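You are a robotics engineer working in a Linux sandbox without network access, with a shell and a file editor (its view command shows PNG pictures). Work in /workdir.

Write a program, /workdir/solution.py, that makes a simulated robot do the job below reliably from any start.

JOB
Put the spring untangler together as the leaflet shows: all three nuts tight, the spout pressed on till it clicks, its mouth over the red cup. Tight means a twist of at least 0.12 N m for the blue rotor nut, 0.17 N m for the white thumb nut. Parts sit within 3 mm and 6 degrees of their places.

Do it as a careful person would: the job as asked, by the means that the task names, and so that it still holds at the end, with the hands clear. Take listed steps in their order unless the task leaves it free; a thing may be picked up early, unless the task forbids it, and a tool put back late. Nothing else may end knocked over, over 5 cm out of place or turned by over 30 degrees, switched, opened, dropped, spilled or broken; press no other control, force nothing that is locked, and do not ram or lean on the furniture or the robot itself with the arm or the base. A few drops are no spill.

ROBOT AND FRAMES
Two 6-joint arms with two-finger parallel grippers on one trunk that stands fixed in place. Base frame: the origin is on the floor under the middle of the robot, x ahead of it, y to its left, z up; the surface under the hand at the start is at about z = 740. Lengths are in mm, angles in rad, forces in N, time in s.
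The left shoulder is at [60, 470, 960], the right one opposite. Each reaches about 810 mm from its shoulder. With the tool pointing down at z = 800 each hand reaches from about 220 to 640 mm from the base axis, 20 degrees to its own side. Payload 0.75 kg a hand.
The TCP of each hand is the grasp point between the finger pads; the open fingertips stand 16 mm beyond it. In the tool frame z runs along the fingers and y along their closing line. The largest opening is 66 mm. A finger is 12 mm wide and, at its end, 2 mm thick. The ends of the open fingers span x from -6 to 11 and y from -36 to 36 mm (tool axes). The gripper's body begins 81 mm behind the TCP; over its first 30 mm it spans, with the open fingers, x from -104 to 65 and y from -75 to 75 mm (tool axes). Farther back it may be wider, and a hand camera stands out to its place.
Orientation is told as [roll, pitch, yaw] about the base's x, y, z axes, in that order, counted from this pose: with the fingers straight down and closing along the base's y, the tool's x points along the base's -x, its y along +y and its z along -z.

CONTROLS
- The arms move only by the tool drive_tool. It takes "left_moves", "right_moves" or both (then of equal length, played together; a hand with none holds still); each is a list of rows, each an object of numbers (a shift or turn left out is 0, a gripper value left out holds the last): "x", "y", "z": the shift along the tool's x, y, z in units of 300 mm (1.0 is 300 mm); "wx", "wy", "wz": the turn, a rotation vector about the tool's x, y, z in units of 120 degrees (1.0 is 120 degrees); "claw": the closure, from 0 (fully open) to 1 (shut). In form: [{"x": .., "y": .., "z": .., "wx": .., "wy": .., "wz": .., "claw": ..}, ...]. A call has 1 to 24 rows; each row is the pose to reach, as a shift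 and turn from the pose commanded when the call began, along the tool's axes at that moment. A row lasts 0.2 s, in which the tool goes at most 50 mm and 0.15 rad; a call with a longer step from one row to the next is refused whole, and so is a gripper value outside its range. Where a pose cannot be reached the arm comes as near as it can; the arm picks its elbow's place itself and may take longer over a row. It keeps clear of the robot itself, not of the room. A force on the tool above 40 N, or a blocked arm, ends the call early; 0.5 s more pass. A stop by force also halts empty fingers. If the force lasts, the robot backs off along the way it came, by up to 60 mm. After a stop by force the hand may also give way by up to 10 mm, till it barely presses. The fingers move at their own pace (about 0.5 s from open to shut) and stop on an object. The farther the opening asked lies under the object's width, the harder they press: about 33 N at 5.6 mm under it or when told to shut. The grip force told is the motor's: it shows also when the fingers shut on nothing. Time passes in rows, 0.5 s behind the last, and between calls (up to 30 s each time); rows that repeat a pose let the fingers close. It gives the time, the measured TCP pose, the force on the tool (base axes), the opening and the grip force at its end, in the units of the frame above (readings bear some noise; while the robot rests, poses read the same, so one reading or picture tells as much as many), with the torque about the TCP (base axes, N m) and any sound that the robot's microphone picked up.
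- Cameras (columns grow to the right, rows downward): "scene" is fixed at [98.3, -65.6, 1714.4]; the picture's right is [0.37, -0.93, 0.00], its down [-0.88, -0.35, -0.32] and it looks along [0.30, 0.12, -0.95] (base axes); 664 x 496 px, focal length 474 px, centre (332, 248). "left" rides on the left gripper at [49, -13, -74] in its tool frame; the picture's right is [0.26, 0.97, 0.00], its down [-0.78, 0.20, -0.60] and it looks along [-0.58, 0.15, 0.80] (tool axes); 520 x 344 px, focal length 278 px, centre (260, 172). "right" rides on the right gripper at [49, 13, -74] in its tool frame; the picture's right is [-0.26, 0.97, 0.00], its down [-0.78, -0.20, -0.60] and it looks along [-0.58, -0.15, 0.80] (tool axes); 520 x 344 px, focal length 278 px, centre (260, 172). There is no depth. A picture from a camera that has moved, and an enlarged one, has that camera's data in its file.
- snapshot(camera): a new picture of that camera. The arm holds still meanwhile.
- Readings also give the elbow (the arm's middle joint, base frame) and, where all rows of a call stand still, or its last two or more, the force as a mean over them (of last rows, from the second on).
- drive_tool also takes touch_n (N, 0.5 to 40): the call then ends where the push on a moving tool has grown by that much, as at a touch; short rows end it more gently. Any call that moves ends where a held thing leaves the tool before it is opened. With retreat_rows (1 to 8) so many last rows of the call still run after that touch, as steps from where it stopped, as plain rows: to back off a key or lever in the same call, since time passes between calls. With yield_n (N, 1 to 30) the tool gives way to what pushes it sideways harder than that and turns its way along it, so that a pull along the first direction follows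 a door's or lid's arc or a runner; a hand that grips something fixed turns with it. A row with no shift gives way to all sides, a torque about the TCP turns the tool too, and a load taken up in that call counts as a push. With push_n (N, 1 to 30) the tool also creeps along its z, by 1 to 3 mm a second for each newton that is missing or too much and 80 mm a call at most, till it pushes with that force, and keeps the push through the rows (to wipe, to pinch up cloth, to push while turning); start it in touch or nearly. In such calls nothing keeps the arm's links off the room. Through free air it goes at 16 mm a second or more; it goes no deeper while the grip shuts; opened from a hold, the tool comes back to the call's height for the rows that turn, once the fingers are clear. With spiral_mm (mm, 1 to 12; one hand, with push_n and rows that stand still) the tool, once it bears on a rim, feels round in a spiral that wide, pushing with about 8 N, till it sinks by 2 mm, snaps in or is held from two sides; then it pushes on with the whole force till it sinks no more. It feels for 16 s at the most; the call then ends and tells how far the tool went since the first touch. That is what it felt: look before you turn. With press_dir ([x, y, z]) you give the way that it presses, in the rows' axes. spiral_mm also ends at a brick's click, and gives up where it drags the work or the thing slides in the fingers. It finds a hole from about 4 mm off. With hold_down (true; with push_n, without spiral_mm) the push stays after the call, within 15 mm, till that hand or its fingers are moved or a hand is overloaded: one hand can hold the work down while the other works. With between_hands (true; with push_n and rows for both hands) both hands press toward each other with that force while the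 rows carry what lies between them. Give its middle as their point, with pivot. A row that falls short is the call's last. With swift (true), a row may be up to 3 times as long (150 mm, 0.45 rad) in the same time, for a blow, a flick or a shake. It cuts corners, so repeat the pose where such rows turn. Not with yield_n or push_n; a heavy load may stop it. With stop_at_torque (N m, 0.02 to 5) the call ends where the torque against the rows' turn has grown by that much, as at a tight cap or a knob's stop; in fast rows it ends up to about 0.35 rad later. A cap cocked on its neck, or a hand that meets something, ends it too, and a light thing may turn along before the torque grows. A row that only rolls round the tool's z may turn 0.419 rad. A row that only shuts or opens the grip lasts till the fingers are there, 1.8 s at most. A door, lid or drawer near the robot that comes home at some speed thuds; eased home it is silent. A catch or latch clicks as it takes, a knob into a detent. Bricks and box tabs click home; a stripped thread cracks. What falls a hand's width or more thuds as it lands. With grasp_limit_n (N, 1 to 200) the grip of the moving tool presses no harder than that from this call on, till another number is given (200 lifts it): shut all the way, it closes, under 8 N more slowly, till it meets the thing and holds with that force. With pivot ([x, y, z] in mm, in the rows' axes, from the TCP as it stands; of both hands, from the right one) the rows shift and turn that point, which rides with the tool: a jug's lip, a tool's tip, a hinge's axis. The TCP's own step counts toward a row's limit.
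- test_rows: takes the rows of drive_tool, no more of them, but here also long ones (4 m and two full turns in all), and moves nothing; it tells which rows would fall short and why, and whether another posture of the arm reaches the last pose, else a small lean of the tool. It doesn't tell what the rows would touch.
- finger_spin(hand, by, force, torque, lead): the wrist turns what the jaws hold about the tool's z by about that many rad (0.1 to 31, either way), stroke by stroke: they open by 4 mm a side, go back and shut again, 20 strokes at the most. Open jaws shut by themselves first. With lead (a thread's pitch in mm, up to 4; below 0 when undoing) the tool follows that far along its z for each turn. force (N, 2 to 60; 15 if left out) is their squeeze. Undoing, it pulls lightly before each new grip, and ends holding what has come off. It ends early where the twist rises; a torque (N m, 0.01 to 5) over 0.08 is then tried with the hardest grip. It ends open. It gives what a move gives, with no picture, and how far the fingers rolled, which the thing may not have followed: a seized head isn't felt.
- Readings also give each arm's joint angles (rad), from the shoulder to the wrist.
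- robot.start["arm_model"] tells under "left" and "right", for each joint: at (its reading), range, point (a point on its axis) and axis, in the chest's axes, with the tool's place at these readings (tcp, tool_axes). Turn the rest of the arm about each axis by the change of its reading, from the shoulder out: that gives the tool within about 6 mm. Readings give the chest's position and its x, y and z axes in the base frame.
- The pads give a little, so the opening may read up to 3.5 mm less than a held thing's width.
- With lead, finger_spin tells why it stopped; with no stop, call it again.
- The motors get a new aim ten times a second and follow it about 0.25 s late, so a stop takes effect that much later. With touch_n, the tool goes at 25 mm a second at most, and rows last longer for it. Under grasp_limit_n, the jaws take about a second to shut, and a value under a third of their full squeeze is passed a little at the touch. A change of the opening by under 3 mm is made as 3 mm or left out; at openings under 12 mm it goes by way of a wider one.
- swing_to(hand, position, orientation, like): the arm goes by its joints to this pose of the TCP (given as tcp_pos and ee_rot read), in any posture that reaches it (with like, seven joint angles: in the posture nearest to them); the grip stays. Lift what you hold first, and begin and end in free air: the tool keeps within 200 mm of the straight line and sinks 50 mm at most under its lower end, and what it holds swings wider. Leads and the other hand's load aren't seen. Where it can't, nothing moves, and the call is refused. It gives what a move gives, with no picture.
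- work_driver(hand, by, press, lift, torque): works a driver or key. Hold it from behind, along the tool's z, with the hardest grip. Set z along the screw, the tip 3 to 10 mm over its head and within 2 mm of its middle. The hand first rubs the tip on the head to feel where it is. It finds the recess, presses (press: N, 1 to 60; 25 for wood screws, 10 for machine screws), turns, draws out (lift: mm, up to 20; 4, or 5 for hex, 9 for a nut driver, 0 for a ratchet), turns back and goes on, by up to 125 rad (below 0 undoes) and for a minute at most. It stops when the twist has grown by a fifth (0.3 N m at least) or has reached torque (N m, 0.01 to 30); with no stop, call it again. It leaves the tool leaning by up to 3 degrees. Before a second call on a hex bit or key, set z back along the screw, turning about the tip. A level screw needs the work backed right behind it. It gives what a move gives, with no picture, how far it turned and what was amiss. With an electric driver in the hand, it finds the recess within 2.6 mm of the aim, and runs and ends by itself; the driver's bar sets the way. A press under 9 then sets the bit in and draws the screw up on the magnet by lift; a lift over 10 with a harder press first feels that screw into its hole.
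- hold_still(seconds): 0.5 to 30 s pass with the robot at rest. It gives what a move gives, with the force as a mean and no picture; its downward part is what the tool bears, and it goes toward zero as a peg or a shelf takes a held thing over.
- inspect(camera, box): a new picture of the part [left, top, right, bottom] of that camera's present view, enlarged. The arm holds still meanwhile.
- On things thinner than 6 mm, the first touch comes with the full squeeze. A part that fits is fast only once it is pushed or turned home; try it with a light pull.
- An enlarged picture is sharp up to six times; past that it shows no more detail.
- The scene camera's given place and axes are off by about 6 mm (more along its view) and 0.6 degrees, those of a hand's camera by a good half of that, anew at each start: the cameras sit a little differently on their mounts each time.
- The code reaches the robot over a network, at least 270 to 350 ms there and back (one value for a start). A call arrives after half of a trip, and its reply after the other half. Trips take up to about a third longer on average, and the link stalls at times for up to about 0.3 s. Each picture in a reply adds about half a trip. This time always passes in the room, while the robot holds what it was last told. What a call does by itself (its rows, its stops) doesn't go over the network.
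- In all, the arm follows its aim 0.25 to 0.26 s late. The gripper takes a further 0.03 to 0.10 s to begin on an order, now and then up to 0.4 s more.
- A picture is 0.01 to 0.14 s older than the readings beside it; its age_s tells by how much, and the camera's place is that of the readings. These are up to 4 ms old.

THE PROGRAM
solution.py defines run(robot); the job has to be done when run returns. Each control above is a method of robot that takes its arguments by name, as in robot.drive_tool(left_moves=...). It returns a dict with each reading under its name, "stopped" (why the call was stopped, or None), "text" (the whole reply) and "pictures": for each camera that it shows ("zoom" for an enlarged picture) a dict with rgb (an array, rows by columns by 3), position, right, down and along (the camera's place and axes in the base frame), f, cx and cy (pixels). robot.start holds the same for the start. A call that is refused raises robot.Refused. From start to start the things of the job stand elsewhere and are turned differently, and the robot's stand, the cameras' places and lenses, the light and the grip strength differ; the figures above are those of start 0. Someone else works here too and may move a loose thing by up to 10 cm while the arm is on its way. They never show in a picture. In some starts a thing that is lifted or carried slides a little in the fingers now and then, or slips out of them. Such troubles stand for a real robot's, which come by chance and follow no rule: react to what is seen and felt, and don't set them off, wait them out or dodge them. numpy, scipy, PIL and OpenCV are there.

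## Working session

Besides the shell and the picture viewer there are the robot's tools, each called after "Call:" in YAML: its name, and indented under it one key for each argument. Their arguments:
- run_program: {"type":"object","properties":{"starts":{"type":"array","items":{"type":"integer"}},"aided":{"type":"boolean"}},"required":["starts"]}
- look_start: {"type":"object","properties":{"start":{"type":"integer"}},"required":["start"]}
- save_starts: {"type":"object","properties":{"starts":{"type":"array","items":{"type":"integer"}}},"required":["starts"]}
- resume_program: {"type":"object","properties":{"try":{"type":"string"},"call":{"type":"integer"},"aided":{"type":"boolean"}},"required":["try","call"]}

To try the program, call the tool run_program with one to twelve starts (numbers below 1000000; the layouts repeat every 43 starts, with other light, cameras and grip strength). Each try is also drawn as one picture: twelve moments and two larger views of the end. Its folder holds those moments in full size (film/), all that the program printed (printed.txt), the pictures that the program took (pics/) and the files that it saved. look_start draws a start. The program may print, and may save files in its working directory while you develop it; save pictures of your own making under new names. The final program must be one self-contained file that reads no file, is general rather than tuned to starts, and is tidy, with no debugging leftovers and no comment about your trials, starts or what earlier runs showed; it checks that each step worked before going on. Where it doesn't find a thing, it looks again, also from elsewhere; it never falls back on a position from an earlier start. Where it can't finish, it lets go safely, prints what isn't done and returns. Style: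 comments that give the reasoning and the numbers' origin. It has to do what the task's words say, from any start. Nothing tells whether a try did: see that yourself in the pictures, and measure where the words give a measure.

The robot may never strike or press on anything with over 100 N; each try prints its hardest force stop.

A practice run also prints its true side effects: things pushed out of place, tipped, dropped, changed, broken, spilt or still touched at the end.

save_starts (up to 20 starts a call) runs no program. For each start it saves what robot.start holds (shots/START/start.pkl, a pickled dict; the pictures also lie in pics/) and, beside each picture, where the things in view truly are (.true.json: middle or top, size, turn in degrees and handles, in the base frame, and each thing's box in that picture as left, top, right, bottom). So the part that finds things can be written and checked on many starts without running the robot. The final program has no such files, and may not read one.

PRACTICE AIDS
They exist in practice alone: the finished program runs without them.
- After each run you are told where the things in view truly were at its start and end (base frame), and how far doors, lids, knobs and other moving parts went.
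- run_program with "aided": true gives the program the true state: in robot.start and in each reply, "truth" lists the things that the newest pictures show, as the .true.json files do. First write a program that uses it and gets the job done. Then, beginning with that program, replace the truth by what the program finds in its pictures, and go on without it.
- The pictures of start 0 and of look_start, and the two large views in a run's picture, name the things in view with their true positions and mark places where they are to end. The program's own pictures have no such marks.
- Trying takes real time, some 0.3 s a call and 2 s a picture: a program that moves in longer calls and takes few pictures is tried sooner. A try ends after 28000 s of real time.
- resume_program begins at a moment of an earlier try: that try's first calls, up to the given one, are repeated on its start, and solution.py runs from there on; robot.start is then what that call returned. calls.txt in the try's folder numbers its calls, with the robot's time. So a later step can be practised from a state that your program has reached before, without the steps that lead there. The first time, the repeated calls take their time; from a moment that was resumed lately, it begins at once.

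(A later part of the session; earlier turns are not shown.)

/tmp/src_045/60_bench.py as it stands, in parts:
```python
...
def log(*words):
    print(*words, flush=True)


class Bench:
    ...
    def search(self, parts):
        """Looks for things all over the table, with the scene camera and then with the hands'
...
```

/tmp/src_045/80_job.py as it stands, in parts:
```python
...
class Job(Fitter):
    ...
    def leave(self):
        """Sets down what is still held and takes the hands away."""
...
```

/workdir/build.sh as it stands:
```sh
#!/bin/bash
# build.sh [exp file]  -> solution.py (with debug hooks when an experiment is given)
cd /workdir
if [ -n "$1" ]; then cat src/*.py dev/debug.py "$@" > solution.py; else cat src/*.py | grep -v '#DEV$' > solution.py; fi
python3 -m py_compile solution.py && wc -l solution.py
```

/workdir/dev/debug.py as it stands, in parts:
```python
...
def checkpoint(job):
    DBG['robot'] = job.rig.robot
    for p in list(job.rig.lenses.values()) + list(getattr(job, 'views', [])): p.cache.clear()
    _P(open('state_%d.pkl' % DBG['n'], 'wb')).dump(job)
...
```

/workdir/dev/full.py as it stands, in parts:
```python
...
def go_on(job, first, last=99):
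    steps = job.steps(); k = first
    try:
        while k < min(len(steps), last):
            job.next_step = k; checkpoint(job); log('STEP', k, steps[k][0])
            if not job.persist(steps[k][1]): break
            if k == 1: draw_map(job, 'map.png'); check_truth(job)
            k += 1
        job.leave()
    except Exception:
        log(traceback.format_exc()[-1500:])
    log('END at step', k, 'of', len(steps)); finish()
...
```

Call:
run_program:
  starts: [32,33,34,35,36,37,38,39,40,41,42]
  aided: true

```text
start 32: the program ran to its end; ended at 230 s after 150 calls; force stops 0; side effects: none; picture: runs/046_start32/film.png
truly, at the start (base frame, mm): untangler base middle [544.0, 16.0, 823.0], turned 177.0 degrees; orange rotor middle [373.0, -5.0, 748.0], turned 175.0 degrees; clear drum middle [598.0, 162.0, 775.0], turned 125.0 degrees; black drum lid middle [394.0, 203.0, 751.0], turned -93.0 degrees; red catch cup middle [424.0, -110.0, 764.0], turned -119.0 degrees; yellow funnel middle [395.0, -279.0, 766.0], turned -167.0 degrees; blue rotor nut middle [336.0, -84.0, 747.0], turned 49.0 degrees; white thumb nut middle [498.0, 152.0, 747.0], turned 30.0 degrees; white thumb nut middle [363.0, 61.0, 747.0], turned -171.0 degrees; grey outlet spout middle [322.0, -124.0, 758.0], turned -112.0 degrees
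truly, at the end (base frame, mm): untangler base middle [544.0, 16.0, 823.0], turned 177.0 degrees; orange rotor middle [373.0, -5.0, 748.0], turned 175.0 degrees; clear drum middle [598.0, 162.0, 775.0], turned 125.0 degrees; black drum lid middle [394.0, 203.0, 751.0], turned -93.0 degrees; red catch cup middle [424.0, -110.0, 764.0], turned -119.0 degrees; yellow funnel middle [395.0, -279.0, 766.0], turned -167.0 degrees; blue rotor nut middle [336.0, -84.0, 747.0], turned 49.0 degrees; white thumb nut middle [498.0, 152.0, 747.0], turned 30.0 degrees; white thumb nut middle [363.0, 61.0, 747.0], turned -171.0 degrees; grey outlet spout middle [322.0, -124.0, 758.0], turned -112.0 degrees; steel lever middle [330.0, -393.0, 754.0], turned -180.0 degrees; black ball knob middle [330.0, -540.0, 753.0], turned -90.0 degrees; ram bar middle [400.0, -390.0, 747.0], turned -90.0 degrees; brass die middle [400.0, -540.0, 751.0], turned -90.0 degrees; brass thumb nut middle [463.0, -393.0, 747.0], turned -90.0 degrees; brass thumb nut middle [463.0, -333.0, 747.0], turned -90.0 degrees
[150 t230] END at step 2 of 14

start 33: the program ran to its end; ended at 288 s after 203 calls; force stops 0; side effects: none; picture: runs/046_start33/film.png
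truly, at the start (base frame, mm): untangler base middle [536.0, 8.0, 823.0], turned -81.0 degrees; orange rotor middle [383.0, 69.0, 748.0], turned -178.0 degrees; clear drum middle [566.0, 237.0, 775.0], turned 151.0 degrees; black drum lid middle [368.0, 175.0, 751.0], turned -70.0 degrees; red catch cup middle [311.0, -205.0, 764.0], turned 156.0 degrees; yellow funnel middle [579.0, -237.0, 778.0], turned 35.0 degrees; blue rotor nut middle [324.0, -21.0, 747.0], turned 24.0 degrees; white thumb nut middle [381.0, -61.0, 747.0], turned -148.0 degrees; white thumb nut middle [403.0, -177.0, 747.0], turned 42.0 degrees; grey outlet spout middle [389.0, -83.0, 759.0], turned -51.0 degrees; peg board middle [533.0, -227.0, 759.0], turned -72.0 degrees; brass thumb nut middle [463.0, -333.0, 747.0], turned -90.0 degrees; ram bar middle [400.0, -390.0, 747.0], turned -90.0 degrees; steel lever middle [330.0, -393.0, 754.0], turned 180.0 degrees; red spacer middle [523.0, -335.0, 750.0], turned -90.0 degrees; brass thumb nut middle [463.0, -393.0, 747.0], turned -90.0 degrees
truly, at the end (base frame, mm): untangler base middle [536.0, 8.0, 823.0], turned -81.0 degrees; orange rotor middle [383.0, 69.0, 748.0], turned -178.0 degrees; clear drum middle [566.0, 237.0, 775.0], turned 151.0 degrees; black drum lid middle [368.0, 175.0, 751.0], turned -70.0 degrees; red catch cup middle [311.0, -205.0, 764.0], turned 156.0 degrees; yellow funnel middle [579.0, -237.0, 778.0], turned 35.0 degrees; blue rotor nut middle [324.0, -21.0, 747.0], turned 24.0 degrees; white thumb nut middle [381.0, -61.0, 747.0], turned -148.0 degrees; white thumb nut middle [403.0, -177.0, 747.0], turned 42.0 degrees; grey outlet spout middle [389.0, -83.0, 759.0], turned -51.0 degrees; steel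 lever middle [330.0, -393.0, 754.0], turned 180.0 degrees; ram bar middle [400.0, -390.0, 747.0], turned -90.0 degrees; black ball knob middle [330.0, -540.0, 753.0], turned -90.0 degrees; brass die middle [400.0, -540.0, 751.0], turned -90.0 degrees; brass thumb nut middle [463.0, -393.0, 747.0], turned -90.0 degrees; brass thumb nut middle [463.0, -333.0, 747.0], turned -90.0 degrees
[203 t288] END at step 2 of 14

start 34: the program ran to its end; ended at 205 s after 145 calls; force stops 0; side effects: none; picture: runs/046_start34/film.png
truly, at the start (base frame, mm): untangler base middle [510.0, 36.0, 823.0], turned -90.0 degrees; orange rotor middle [370.0, 124.0, 748.0], turned -40.0 degrees; clear drum middle [598.0, 240.0, 775.0], turned 60.0 degrees; black drum lid middle [375.0, 248.0, 751.0], turned 65.0 degrees; red catch cup middle [343.0, -158.0, 764.0], turned 47.0 degrees; yellow funnel middle [405.0, -21.0, 766.0], turned -2.0 degrees; blue rotor nut middle [362.0, 47.0, 747.0], turned -160.0 degrees; white thumb nut middle [409.0, 52.0, 747.0], turned -14.0 degrees; white thumb nut middle [272.0, -23.0, 747.0], turned 2.0 degrees; grey outlet spout middle [617.0, 76.0, 749.0], turned -49.0 degrees; peg board middle [535.0, -151.0, 759.0], turned -90.0 degrees; ram bar middle [400.0, -340.0, 747.0], turned -90.0 degrees; steel lever middle [330.0, -343.0, 754.0], turned 180.0 degrees; red spacer middle [523.0, -285.0, 750.0], turned -90.0 degrees; brass thumb nut middle [463.0, -343.0, 747.0], turned -90.0 degrees; return spring middle [580.0, -285.0, 762.0], turned -90.0 degrees
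truly, at the end (base frame, mm): untangler base middle [510.0, 36.0, 823.0], turned -90.0 degrees; orange rotor middle [370.0, 124.0, 748.0], turned -40.0 degrees; clear drum middle [598.0, 240.0, 775.0], turned 60.0 degrees; black drum lid middle [375.0, 248.0, 751.0], turned 65.0 degrees; red catch cup middle [343.0, -158.0, 764.0], turned 47.0 degrees; yellow funnel middle [405.0, -21.0, 766.0], turned -2.0 degrees; blue rotor nut middle [362.0, 47.0, 747.0], turned -160.0 degrees; white thumb nut middle [409.0, 52.0, 747.0], turned -14.0 degrees; white thumb nut middle [272.0, -23.0, 747.0], turned 2.0 degrees; grey outlet spout middle [617.0, 76.0, 749.0], turned -49.0 degrees; steel lever middle [330.0, -343.0, 754.0], turned 180.0 degrees; black ball knob middle [330.0, -490.0, 753.0], turned -90.0 degrees; ram bar middle [400.0, -340.0, 747.0], turned -90.0 degrees; brass die middle [400.0, -490.0, 751.0], turned -90.0 degrees; brass thumb nut middle [463.0, -343.0, 747.0], turned -90.0 degrees; brass thumb nut middle [463.0, -283.0, 747.0], turned -90.0 degrees
[145 t154] END at step 2 of 14

start 35: the program ran to its end; ended at 211 s after 147 calls; force stops 0; side effects: none; picture: runs/046_start35/film.png
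truly, at the start (base frame, mm): untangler base middle [462.0, 54.0, 823.0], turned -86.0 degrees; orange rotor middle [346.0, 86.0, 748.0], turned -176.0 degrees; clear drum middle [511.0, 215.0, 775.0], turned 95.0 degrees; black drum lid middle [295.0, 206.0, 751.0], turned -80.0 degrees; red catch cup middle [245.0, 18.0, 764.0], turned -158.0 degrees; yellow funnel middle [489.0, -131.0, 778.0], turned 159.0 degrees; blue rotor nut middle [565.0, 88.0, 747.0], turned -131.0 degrees; white thumb nut middle [237.0, 90.0, 747.0], turned 103.0 degrees; white thumb nut middle [389.0, -201.0, 747.0], turned -13.0 degrees; grey outlet spout middle [331.0, -35.0, 749.0], turned -52.0 degrees; peg board middle [489.0, -148.0, 759.0], turned -96.0 degrees; brass thumb nut middle [413.0, -283.0, 747.0], turned -90.0 degrees; red spacer middle [473.0, -285.0, 750.0], turned -90.0 degrees; ram bar middle [350.0, -340.0, 747.0], turned -90.0 degrees; return spring middle [530.0, -285.0, 762.0], turned -90.0 degrees; brass thumb nut middle [413.0, -343.0, 747.0], turned -90.0 degrees
truly, at the end (base frame, mm): untangler base middle [462.0, 54.0, 823.0], turned -86.0 degrees; orange rotor middle [346.0, 86.0, 748.0], turned -176.0 degrees; clear drum middle [511.0, 215.0, 775.0], turned 95.0 degrees; black drum lid middle [295.0, 206.0, 751.0], turned -80.0 degrees; red catch cup middle [245.0, 18.0, 764.0], turned -158.0 degrees; yellow funnel middle [489.0, -131.0, 778.0], turned 159.0 degrees; blue rotor nut middle [565.0, 88.0, 747.0], turned -131.0 degrees; white thumb nut middle [237.0, 90.0, 747.0], turned 103.0 degrees; white thumb nut middle [389.0, -201.0, 747.0], turned -13.0 degrees; grey outlet spout middle [331.0, -35.0, 749.0], turned -52.0 degrees; steel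 lever middle [280.0, -343.0, 754.0], turned -180.0 degrees; black ball knob middle [280.0, -490.0, 753.0], turned -90.0 degrees; ram bar middle [350.0, -340.0, 747.0], turned -90.0 degrees; brass die middle [350.0, -490.0, 751.0], turned -90.0 degrees; brass thumb nut middle [413.0, -343.0, 747.0], turned -90.0 degrees; brass thumb nut middle [413.0, -283.0, 747.0], turned -90.0 degrees
[147 t158] END at step 2 of 14

start 36: the program ran to its end; ended at 199 s after 145 calls; force stops 0; side effects: none; picture: runs/046_start36/film.png
truly, at the start (base frame, mm): untangler base middle [502.0, 61.0, 823.0], turned 5.0 degrees; orange rotor middle [531.0, 214.0, 748.0], turned -167.0 degrees; clear drum middle [570.0, 305.0, 775.0], turned -8.0 degrees; black drum lid middle [354.0, 228.0, 751.0], turned 4.0 degrees; red catch cup middle [403.0, -103.0, 764.0], turned 87.0 degrees; yellow funnel middle [344.0, 19.0, 766.0], turned 34.0 degrees; blue rotor nut middle [615.0, 194.0, 747.0], turned 94.0 degrees; white thumb nut middle [386.0, -47.0, 747.0], turned 13.0 degrees; white thumb nut middle [321.0, -94.0, 747.0], turned 123.0 degrees; grey outlet spout middle [540.0, 212.0, 757.0], turned -19.0 degrees; peg board middle [535.0, -101.0, 759.0], turned -90.0 degrees; ram bar middle [400.0, -290.0, 747.0], turned -90.0 degrees; red spacer middle [523.0, -235.0, 750.0], turned -90.0 degrees; steel lever middle [330.0, -293.0, 754.0], turned -180.0 degrees; brass thumb nut middle [463.0, -293.0, 747.0], turned -90.0 degrees; return spring middle [580.0, -235.0, 762.0], turned -90.0 degrees
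truly, at the end (base frame, mm): untangler base middle [502.0, 61.0, 823.0], turned 5.0 degrees; orange rotor middle [531.0, 214.0, 748.0], turned -167.0 degrees; clear drum middle [570.0, 305.0, 775.0], turned -8.0 degrees; black drum lid middle [354.0, 228.0, 751.0], turned 4.0 degrees; red catch cup middle [403.0, -103.0, 764.0], turned 87.0 degrees; yellow funnel middle [344.0, 19.0, 766.0], turned 34.0 degrees; blue rotor nut middle [615.0, 194.0, 747.0], turned 94.0 degrees; white thumb nut middle [386.0, -47.0, 747.0], turned 13.0 degrees; white thumb nut middle [321.0, -94.0, 747.0], turned 123.0 degrees; grey outlet spout middle [540.0, 212.0, 757.0], turned -19.0 degrees; black ball knob middle [330.0, -440.0, 753.0], turned -90.0 degrees; steel lever middle [330.0, -293.0, 754.0], turned -180.0 degrees; brass die middle [400.0, -440.0, 751.0], turned -90.0 degrees; ram bar middle [400.0, -290.0, 747.0], turned -90.0 degrees; blue bridge middle [383.0, -610.0, 765.0], turned -90.0 degrees; brass thumb nut middle [463.0, -293.0, 747.0], turned -90.0 degrees
[145 t148] END at step 2 of 14

start 37: the program ran to its end; ended at 197 s after 140 calls; force stops 0; side effects: none; picture: runs/046_start37/film.png
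truly, at the start (base frame, mm): untangler base middle [465.0, 111.0, 823.0], turned -90.0 degrees; orange rotor middle [349.0, 218.0, 748.0], turned -91.0 degrees; clear drum middle [590.0, 315.0, 775.0], turned -163.0 degrees; black drum lid middle [448.0, 286.0, 751.0], turned 5.0 degrees; red catch cup middle [312.0, 137.0, 764.0], turned 62.0 degrees; yellow funnel middle [660.0, -131.0, 766.0], turned -66.0 degrees; blue rotor nut middle [588.0, 81.0, 747.0], turned 83.0 degrees; white thumb nut middle [358.0, -95.0, 747.0], turned -45.0 degrees; white thumb nut middle [420.0, -59.0, 747.0], turned -118.0 degrees; grey outlet spout middle [552.0, -82.0, 758.0], turned 129.0 degrees; steel lever middle [330.0, -243.0, 754.0], turned 180.0 degrees; brass thumb nut middle [463.0, -183.0, 747.0], turned -90.0 degrees; ram bar middle [400.0, -240.0, 747.0], turned -90.0 degrees; brass thumb nut middle [463.0, -243.0, 747.0], turned -90.0 degrees; red spacer middle [523.0, -185.0, 750.0], turned -90.0 degrees; red spacer middle [523.0, -240.0, 750.0], turned -90.0 degrees
truly, at the end (base frame, mm): untangler base middle [465.0, 111.0, 823.0], turned -90.0 degrees; orange rotor middle [349.0, 218.0, 748.0], turned -91.0 degrees; clear drum middle [590.0, 315.0, 775.0], turned -163.0 degrees; black drum lid middle [448.0, 286.0, 751.0], turned 5.0 degrees; red catch cup middle [312.0, 137.0, 764.0], turned 62.0 degrees; yellow funnel middle [660.0, -131.0, 766.0], turned -66.0 degrees; blue rotor nut middle [588.0, 81.0, 747.0], turned 83.0 degrees; white thumb nut middle [358.0, -95.0, 747.0], turned -45.0 degrees; white thumb nut middle [420.0, -59.0, 747.0], turned -118.0 degrees; grey outlet spout middle [552.0, -82.0, 758.0], turned 129.0 degrees; black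 ball knob middle [330.0, -390.0, 753.0], turned -90.0 degrees; brass die middle [400.0, -390.0, 751.0], turned -90.0 degrees; steel lever middle [330.0, -243.0, 754.0], turned 180.0 degrees; blue bridge middle [382.0, -560.0, 765.0], turned -90.0 degrees; ram bar middle [400.0, -240.0, 747.0], turned -90.0 degrees; brass thumb nut middle [463.0, -243.0, 747.0], turned -90.0 degrees
[140 t150] END at step 2 of 14

start 38: the program ran to its end; ended at 195 s after 142 calls; force stops 0; side effects: none; picture: runs/046_start38/film.png
truly, at the start (base frame, mm): untangler base middle [504.0, 45.0, 823.0], turned -170.0 degrees; orange rotor middle [314.0, 157.0, 748.0], turned -110.0 degrees; clear drum middle [592.0, 187.0, 775.0], turned -7.0 degrees; black drum lid middle [419.0, 300.0, 751.0], turned 19.0 degrees; red catch cup middle [338.0, -76.0, 764.0], turned -79.0 degrees; yellow funnel middle [321.0, 41.0, 766.0], turned -87.0 degrees; blue rotor nut middle [412.0, -67.0, 747.0], turned -36.0 degrees; white thumb nut middle [405.0, -153.0, 747.0], turned 147.0 degrees; white thumb nut middle [272.0, -126.0, 747.0], turned 79.0 degrees; grey outlet spout middle [532.0, -130.0, 761.0], turned 134.0 degrees; brass thumb nut middle [463.0, -233.0, 747.0], turned -90.0 degrees; ram bar middle [400.0, -290.0, 747.0], turned -90.0 degrees; steel lever middle [330.0, -293.0, 754.0], turned 180.0 degrees; red spacer middle [523.0, -235.0, 750.0], turned -90.0 degrees; peg board middle [578.0, -109.0, 759.0], turned -99.0 degrees; red spacer middle [523.0, -290.0, 750.0], turned -90.0 degrees
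truly, at the end (base frame, mm): untangler base middle [504.0, 45.0, 823.0], turned -170.0 degrees; orange rotor middle [314.0, 157.0, 748.0], turned -110.0 degrees; clear drum middle [592.0, 187.0, 775.0], turned -7.0 degrees; black drum lid middle [419.0, 300.0, 751.0], turned 19.0 degrees; red catch cup middle [338.0, -76.0, 764.0], turned -79.0 degrees; yellow funnel middle [321.0, 41.0, 766.0], turned -87.0 degrees; blue rotor nut middle [412.0, -67.0, 747.0], turned -36.0 degrees; white thumb nut middle [405.0, -153.0, 747.0], turned 147.0 degrees; white thumb nut middle [272.0, -126.0, 747.0], turned 79.0 degrees; grey outlet spout middle [532.0, -130.0, 761.0], turned 134.0 degrees; black ball knob middle [330.0, -440.0, 753.0], turned -90.0 degrees; steel lever middle [330.0, -293.0, 754.0], turned 180.0 degrees; brass die middle [400.0, -440.0, 751.0], turned -90.0 degrees; ram bar middle [400.0, -290.0, 747.0], turned -90.0 degrees; brass thumb nut middle [463.0, -293.0, 747.0], turned -90.0 degrees; blue bridge middle [382.0, -610.0, 765.0], turned -90.0 degrees
[142 t148] END at step 2 of 14

start 39: the program ran to its end; ended at 262 s after 206 calls; force stops 0; side effects: none; picture: runs/046_start39/film.png
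truly, at the start (base frame, mm): untangler base middle [491.0, -23.0, 823.0], turned -93.0 degrees; orange rotor middle [377.0, 70.0, 748.0], turned 100.0 degrees; clear drum middle [528.0, 240.0, 775.0], turned -125.0 degrees; black drum lid middle [382.0, 213.0, 751.0], turned 51.0 degrees; red catch cup middle [421.0, -159.0, 764.0], turned 3.0 degrees; yellow funnel middle [317.0, -28.0, 766.0], turned 36.0 degrees; blue rotor nut middle [593.0, 119.0, 747.0], turned 114.0 degrees; white thumb nut middle [350.0, -40.0, 747.0], turned 107.0 degrees; white thumb nut middle [335.0, -282.0, 747.0], turned -90.0 degrees; grey outlet spout middle [331.0, -136.0, 749.0], turned -144.0 degrees; peg board middle [535.0, -201.0, 759.0], turned -90.0 degrees; brass thumb nut middle [463.0, -333.0, 747.0], turned -90.0 degrees; ram bar middle [400.0, -390.0, 747.0], turned -90.0 degrees; steel lever middle [330.0, -393.0, 754.0], turned -180.0 degrees; red spacer middle [523.0, -335.0, 750.0], turned -90.0 degrees; brass thumb nut middle [463.0, -393.0, 747.0], turned -90.0 degrees
truly, at the end (base frame, mm): untangler base middle [491.0, -23.0, 823.0], turned -93.0 degrees; orange rotor middle [377.0, 70.0, 748.0], turned 100.0 degrees; clear drum middle [528.0, 240.0, 775.0], turned -125.0 degrees; black drum lid middle [382.0, 213.0, 751.0], turned 51.0 degrees; red catch cup middle [421.0, -159.0, 764.0], turned 3.0 degrees; yellow funnel middle [317.0, -28.0, 766.0], turned 36.0 degrees; blue rotor nut middle [593.0, 119.0, 747.0], turned 114.0 degrees; white thumb nut middle [350.0, -40.0, 747.0], turned 107.0 degrees; white thumb nut middle [335.0, -282.0, 747.0], turned -90.0 degrees; grey outlet spout middle [331.0, -136.0, 749.0], turned -144.0 degrees; steel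 lever middle [330.0, -393.0, 754.0], turned -180.0 degrees; black ball knob middle [330.0, -540.0, 753.0], turned -90.0 degrees; ram bar middle [400.0, -390.0, 747.0], turned -90.0 degrees; brass die middle [400.0, -540.0, 751.0], turned -90.0 degrees; brass thumb nut middle [463.0, -393.0, 747.0], turned -90.0 degrees; brass thumb nut middle [463.0, -333.0, 747.0], turned -90.0 degrees
[206 t262] END at step 2 of 14

start 40: the program ran to its end; ended at 204 s after 145 calls; force stops 0; side effects: none; picture: runs/046_start40/film.png
truly, at the start (base frame, mm): untangler base middle [527.0, -38.0, 823.0], turned 180.0 degrees; orange rotor middle [315.0, -5.0, 748.0], turned 102.0 degrees; clear drum middle [592.0, 115.0, 775.0], turned -79.0 degrees; black drum lid middle [422.0, 136.0, 751.0], turned -92.0 degrees; red catch cup middle [313.0, -195.0, 764.0], turned -173.0 degrees; yellow funnel middle [596.0, -306.0, 778.0], turned 76.0 degrees; blue rotor nut middle [422.0, -133.0, 747.0], turned 53.0 degrees; white thumb nut middle [570.0, -157.0, 747.0], turned 119.0 degrees; white thumb nut middle [323.0, -305.0, 747.0], turned -15.0 degrees; grey outlet spout middle [459.0, -309.0, 749.0], turned 99.0 degrees; brass thumb nut middle [463.0, -383.0, 747.0], turned -90.0 degrees; peg board middle [555.0, -268.0, 759.0], turned -86.0 degrees; ram bar middle [400.0, -440.0, 747.0], turned -90.0 degrees; red spacer middle [523.0, -385.0, 750.0], turned -90.0 degrees; brass thumb nut middle [463.0, -443.0, 747.0], turned -90.0 degrees; steel lever middle [330.0, -443.0, 754.0], turned -180.0 degrees
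truly, at the end (base frame, mm): untangler base middle [527.0, -38.0, 823.0], turned 180.0 degrees; orange rotor middle [315.0, -5.0, 748.0], turned 102.0 degrees; clear drum middle [592.0, 115.0, 775.0], turned -79.0 degrees; black drum lid middle [422.0, 136.0, 751.0], turned -92.0 degrees; red catch cup middle [313.0, -195.0, 764.0], turned -173.0 degrees; yellow funnel middle [596.0, -306.0, 778.0], turned 76.0 degrees; blue rotor nut middle [422.0, -133.0, 747.0], turned 53.0 degrees; white thumb nut middle [570.0, -157.0, 747.0], turned 119.0 degrees; white thumb nut middle [323.0, -305.0, 747.0], turned -15.0 degrees; grey outlet spout middle [459.0, -309.0, 749.0], turned 99.0 degrees; steel lever middle [330.0, -443.0, 754.0], turned -180.0 degrees; ram bar middle [400.0, -440.0, 747.0], turned -90.0 degrees; black ball knob middle [330.0, -590.0, 753.0], turned -90.0 degrees; brass thumb nut middle [463.0, -383.0, 747.0], turned -90.0 degrees; brass thumb nut middle [463.0, -443.0, 747.0], turned -90.0 degrees; brass die middle [400.0, -590.0, 751.0], turned -90.0 degrees
[145 t154] END at step 2 of 14

start 41: the program ran to its end; ended at 200 s after 145 calls; force stops 0; side effects: none; picture: runs/046_start41/film.png
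truly, at the start (base frame, mm): untangler base middle [452.0, 146.0, 823.0], turned -105.0 degrees; orange rotor middle [271.0, 214.0, 748.0], turned -87.0 degrees; clear drum middle [491.0, 330.0, 775.0], turned 129.0 degrees; black drum lid middle [350.0, 331.0, 751.0], turned -86.0 degrees; red catch cup middle [359.0, -116.0, 764.0], turned -142.0 degrees; yellow funnel middle [538.0, -41.0, 778.0], turned 52.0 degrees; blue rotor nut middle [278.0, 15.0, 747.0], turned 116.0 degrees; white thumb nut middle [355.0, -22.0, 747.0], turned 135.0 degrees; white thumb nut middle [571.0, 167.0, 747.0], turned -154.0 degrees; grey outlet spout middle [322.0, 89.0, 749.0], turned 117.0 degrees; peg board middle [490.0, -35.0, 759.0], turned -92.0 degrees; brass thumb nut middle [413.0, -183.0, 747.0], turned -90.0 degrees; red spacer middle [473.0, -185.0, 750.0], turned -90.0 degrees; ram bar middle [350.0, -240.0, 747.0], turned -90.0 degrees; brass thumb nut middle [413.0, -243.0, 747.0], turned -90.0 degrees; return spring middle [530.0, -185.0, 762.0], turned -90.0 degrees
truly, at the end (base frame, mm): untangler base middle [452.0, 146.0, 823.0], turned -105.0 degrees; orange rotor middle [271.0, 214.0, 748.0], turned -87.0 degrees; clear drum middle [491.0, 330.0, 775.0], turned 129.0 degrees; black drum lid middle [350.0, 331.0, 751.0], turned -86.0 degrees; red catch cup middle [359.0, -116.0, 764.0], turned -142.0 degrees; yellow funnel middle [538.0, -41.0, 778.0], turned 52.0 degrees; blue rotor nut middle [278.0, 15.0, 747.0], turned 116.0 degrees; white thumb nut middle [355.0, -22.0, 747.0], turned 135.0 degrees; white thumb nut middle [571.0, 167.0, 747.0], turned -154.0 degrees; grey outlet spout middle [322.0, 89.0, 749.0], turned 117.0 degrees;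 black ball knob middle [280.0, -390.0, 753.0], turned -90.0 degrees; brass die middle [350.0, -390.0, 751.0], turned -90.0 degrees; steel lever middle [280.0, -243.0, 754.0], turned 180.0 degrees; blue bridge middle [332.0, -560.0, 765.0], turned -90.0 degrees; ram bar middle [350.0, -240.0, 747.0], turned -90.0 degrees; brass thumb nut middle [413.0, -243.0, 747.0], turned -90.0 degrees
[145 t152] END at step 2 of 14

start 42: the program ran to its end; ended at 205 s after 148 calls; force stops 0; side effects: none; picture: runs/046_start42/film.png
truly, at the start (base frame, mm): untangler base middle [504.0, -17.0, 823.0], turned -91.0 degrees; orange rotor middle [317.0, 57.0, 748.0], turned -112.0 degrees; clear drum middle [543.0, 164.0, 775.0], turned -59.0 degrees; black drum lid middle [397.0, 185.0, 751.0], turned 76.0 degrees; red catch cup middle [414.0, -218.0, 764.0], turned -139.0 degrees; yellow funnel middle [314.0, -42.0, 766.0], turned 153.0 degrees; blue rotor nut middle [294.0, -143.0, 747.0], turned -33.0 degrees; white thumb nut middle [361.0, -48.0, 747.0], turned 77.0 degrees; white thumb nut middle [397.0, 28.0, 747.0], turned -47.0 degrees; grey outlet spout middle [381.0, 83.0, 749.0], turned -131.0 degrees; peg board middle [535.0, -201.0, 759.0], turned -90.0 degrees; brass thumb nut middle [463.0, -333.0, 747.0], turned -90.0 degrees; leaflet middle [750.0, 28.0, 873.0], turned -96.0 degrees; steel lever middle [330.0, -393.0, 754.0], turned 180.0 degrees; ram bar middle [400.0, -390.0, 747.0], turned -90.0 degrees; red spacer middle [523.0, -335.0, 750.0], turned -90.0 degrees
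truly, at the end (base frame, mm): untangler base middle [504.0, -17.0, 823.0], turned -91.0 degrees; orange rotor middle [317.0, 57.0, 748.0], turned -112.0 degrees; clear drum middle [543.0, 164.0, 775.0], turned -59.0 degrees; black drum lid middle [397.0, 185.0, 751.0], turned 76.0 degrees; red catch cup middle [414.0, -218.0, 764.0], turned -139.0 degrees; yellow funnel middle [314.0, -42.0, 766.0], turned 153.0 degrees; blue rotor nut middle [294.0, -143.0, 747.0], turned -33.0 degrees; white thumb nut middle [361.0, -48.0, 747.0], turned 77.0 degrees; white thumb nut middle [397.0, 28.0, 747.0], turned -47.0 degrees; grey outlet spout middle [381.0, 83.0, 749.0], turned -131.0 degrees; steel lever middle [330.0, -393.0, 754.0], turned 180.0 degrees; black ball knob middle [330.0, -540.0, 753.0], turned -90.0 degrees; ram bar middle [400.0, -390.0, 747.0], turned -90.0 degrees; brass die middle [400.0, -540.0, 751.0], turned -90.0 degrees; brass thumb nut middle [463.0, -393.0, 747.0], turned -90.0 degrees; brass thumb nut middle [463.0, -333.0, 747.0], turned -90.0 degrees
[148 t154] END at step 2 of 14
```

```bash
cd /workdir && export OMP_NUM_THREADS=1 OPENBLAS_NUM_THREADS=1 && python3 - <<'E'
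import glob, re, os, shutil
best = {}
for d in sorted(glob.glob('runs/*_start*')):
    n = int(d.split('start')[1]) % 43
    f = d + '/log.txt'
    if not os.path.exists(f): continue
    t = open(f).read()
    if 'STEP 0' not in t: continue
    m = re.search(r'\[(\d+) t\d+\] STEP 2', t)
    if m and os.path.exists(d + '/state_%s.pkl' % m[1]): best[n] = d + '/state_%s.pkl' % m[1]
    elif d.startswith('runs/046'): best[n] = d
for n in range(43): print(n, best.get(n), os.path.exists('dev/lay/%d.pkl' % n))
E
ls runs/046_start34; for s in 33 34 39 41; do cat runs/046_start$s/log.txt; done
```

```text
0 runs/043_start129/state_144.pkl True
1 runs/038_start87/state_145.pkl True
2 runs/043_start131/state_148.pkl True
3 runs/038_start3/state_146.pkl True
4 runs/043_start133/state_147.pkl True
5 runs/043_start134/state_143.pkl True
6 runs/037_start49/state_143.pkl True
7 runs/038_start50/state_144.pkl True
8 runs/038_start94/state_175.pkl True
9 runs/043_start138/state_145.pkl True
10 runs/037_start53/state_146.pkl True
11 runs/038_start11/state_182.pkl True
12 runs/043_start141/state_141.pkl True
13 runs/043_start142/state_187.pkl True
14 runs/030_start14/state_142.pkl True
15 runs/038_start101/state_147.pkl True
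16 runs/038_start102/state_145.pkl True
17 runs/038_start103/state_143.pkl True
18 runs/043_start147/state_145.pkl False
19 runs/043_start148/state_147.pkl False
20 runs/037_start63/state_143.pkl False
21 runs/037_start21/state_146.pkl False
22 runs/038_start65/state_268.pkl False
23 runs/032_start23/state_140.pkl False
24 runs/038_start110/state_268.pkl False
25 runs/043_start154/state_149.pkl False
26 runs/037_start69/state_145.pkl False
27 runs/043_start156/state_143.pkl False
28 runs/032_start28/state_141.pkl False
29 runs/037_start72/state_192.pkl False
30 runs/037_start30/state_147.pkl False
31 runs/043_start160/state_147.pkl False
32 runs/046_start32 False
33 runs/046_start33 False
34 runs/046_start34 False
35 runs/046_start35 False
36 runs/046_start36 False
37 runs/046_start37 False
38 runs/046_start38 False
39 runs/046_start39 False
40 runs/046_start40 False
41 runs/046_start41 False
42 runs/046_start42 False
calls.txt
film
film.png
fits
log.txt
map.png
moves.pkl
pics
printed.txt
solution.py
state_0.pkl
state_87.pkl
trace.txt
[0 t0] STEP 0 calibrate the cameras on the base
[88 t149] calibrated on 1 + 16 + 16 views, which miss by 1.1 to 2.9 standard deviations
[89 t149] STEP 1 find the parts
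[202 t279]   the white nut doesn't show yet
[202 t279]    off/tilt: rotor 1/0, blue nut 1/0, drum 1/0, lid 1/0, white nut 2/0, cup 2/0, spout 8/82, funnel 2/0, board 1/0
[203 t288] END at step 2 of 14
[0 t0] STEP 0 calibrate the cameras on the base
[86 t141] calibrated on 1 + 16 + 16 views, which miss by 1.2 to 6.5 standard deviations
[87 t141] STEP 1 find the parts
[145 t154]    off/tilt: rotor 1/0, blue nut 0/0, drum 1/0, lid 0/0, white nut 1/0, white nut 1/0, cup 1/0, spout 1/92, funnel 0/0
[145 t154] END at step 2 of 14
[0 t0] STEP 0 calibrate the cameras on the base
[88 t140] calibrated on 1 + 16 + 16 views, which miss by 0.9 to 3.2 standard deviations
[89 t140] STEP 1 find the parts
[204 t245]    off/tilt: rotor 1/0, blue nut 2/0, drum 2/0, lid 2/0, white nut 1/0, white nut 1/0, cup 0/0, spout 1/91, funnel 1/0
[206 t262] END at step 2 of 14
[0 t0] STEP 0 calibrate the cameras on the base
[89 t138] calibrated on 1 + 16 + 16 views, which miss by 0.7 to 6.0 standard deviations
[90 t138] STEP 1 find the parts
[145 t152]    off/tilt: rotor 1/0, blue nut 1/0, drum 2/0, lid 1/0, white nut 1/0, white nut 1/0, cup 1/0, spout 2/89, funnel 1/0
[145 t152] END at step 2 of 14
```

```bash
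cd /workdir && python3 - <<'E'
s = open('dev/debug.py').read()
s = s.replace("""            k += 1
        job.leave()""", """            k += 1
        if k == last: job.next_step = k; checkpoint(job); log('STEP', k, '(saved)')
        job.leave()""")
open('dev/debug.py', 'w').write(s)
E
./build.sh dev/full.py; cat dev/cfg.py
```

```text
3051 solution.py
dict(last=2)
```

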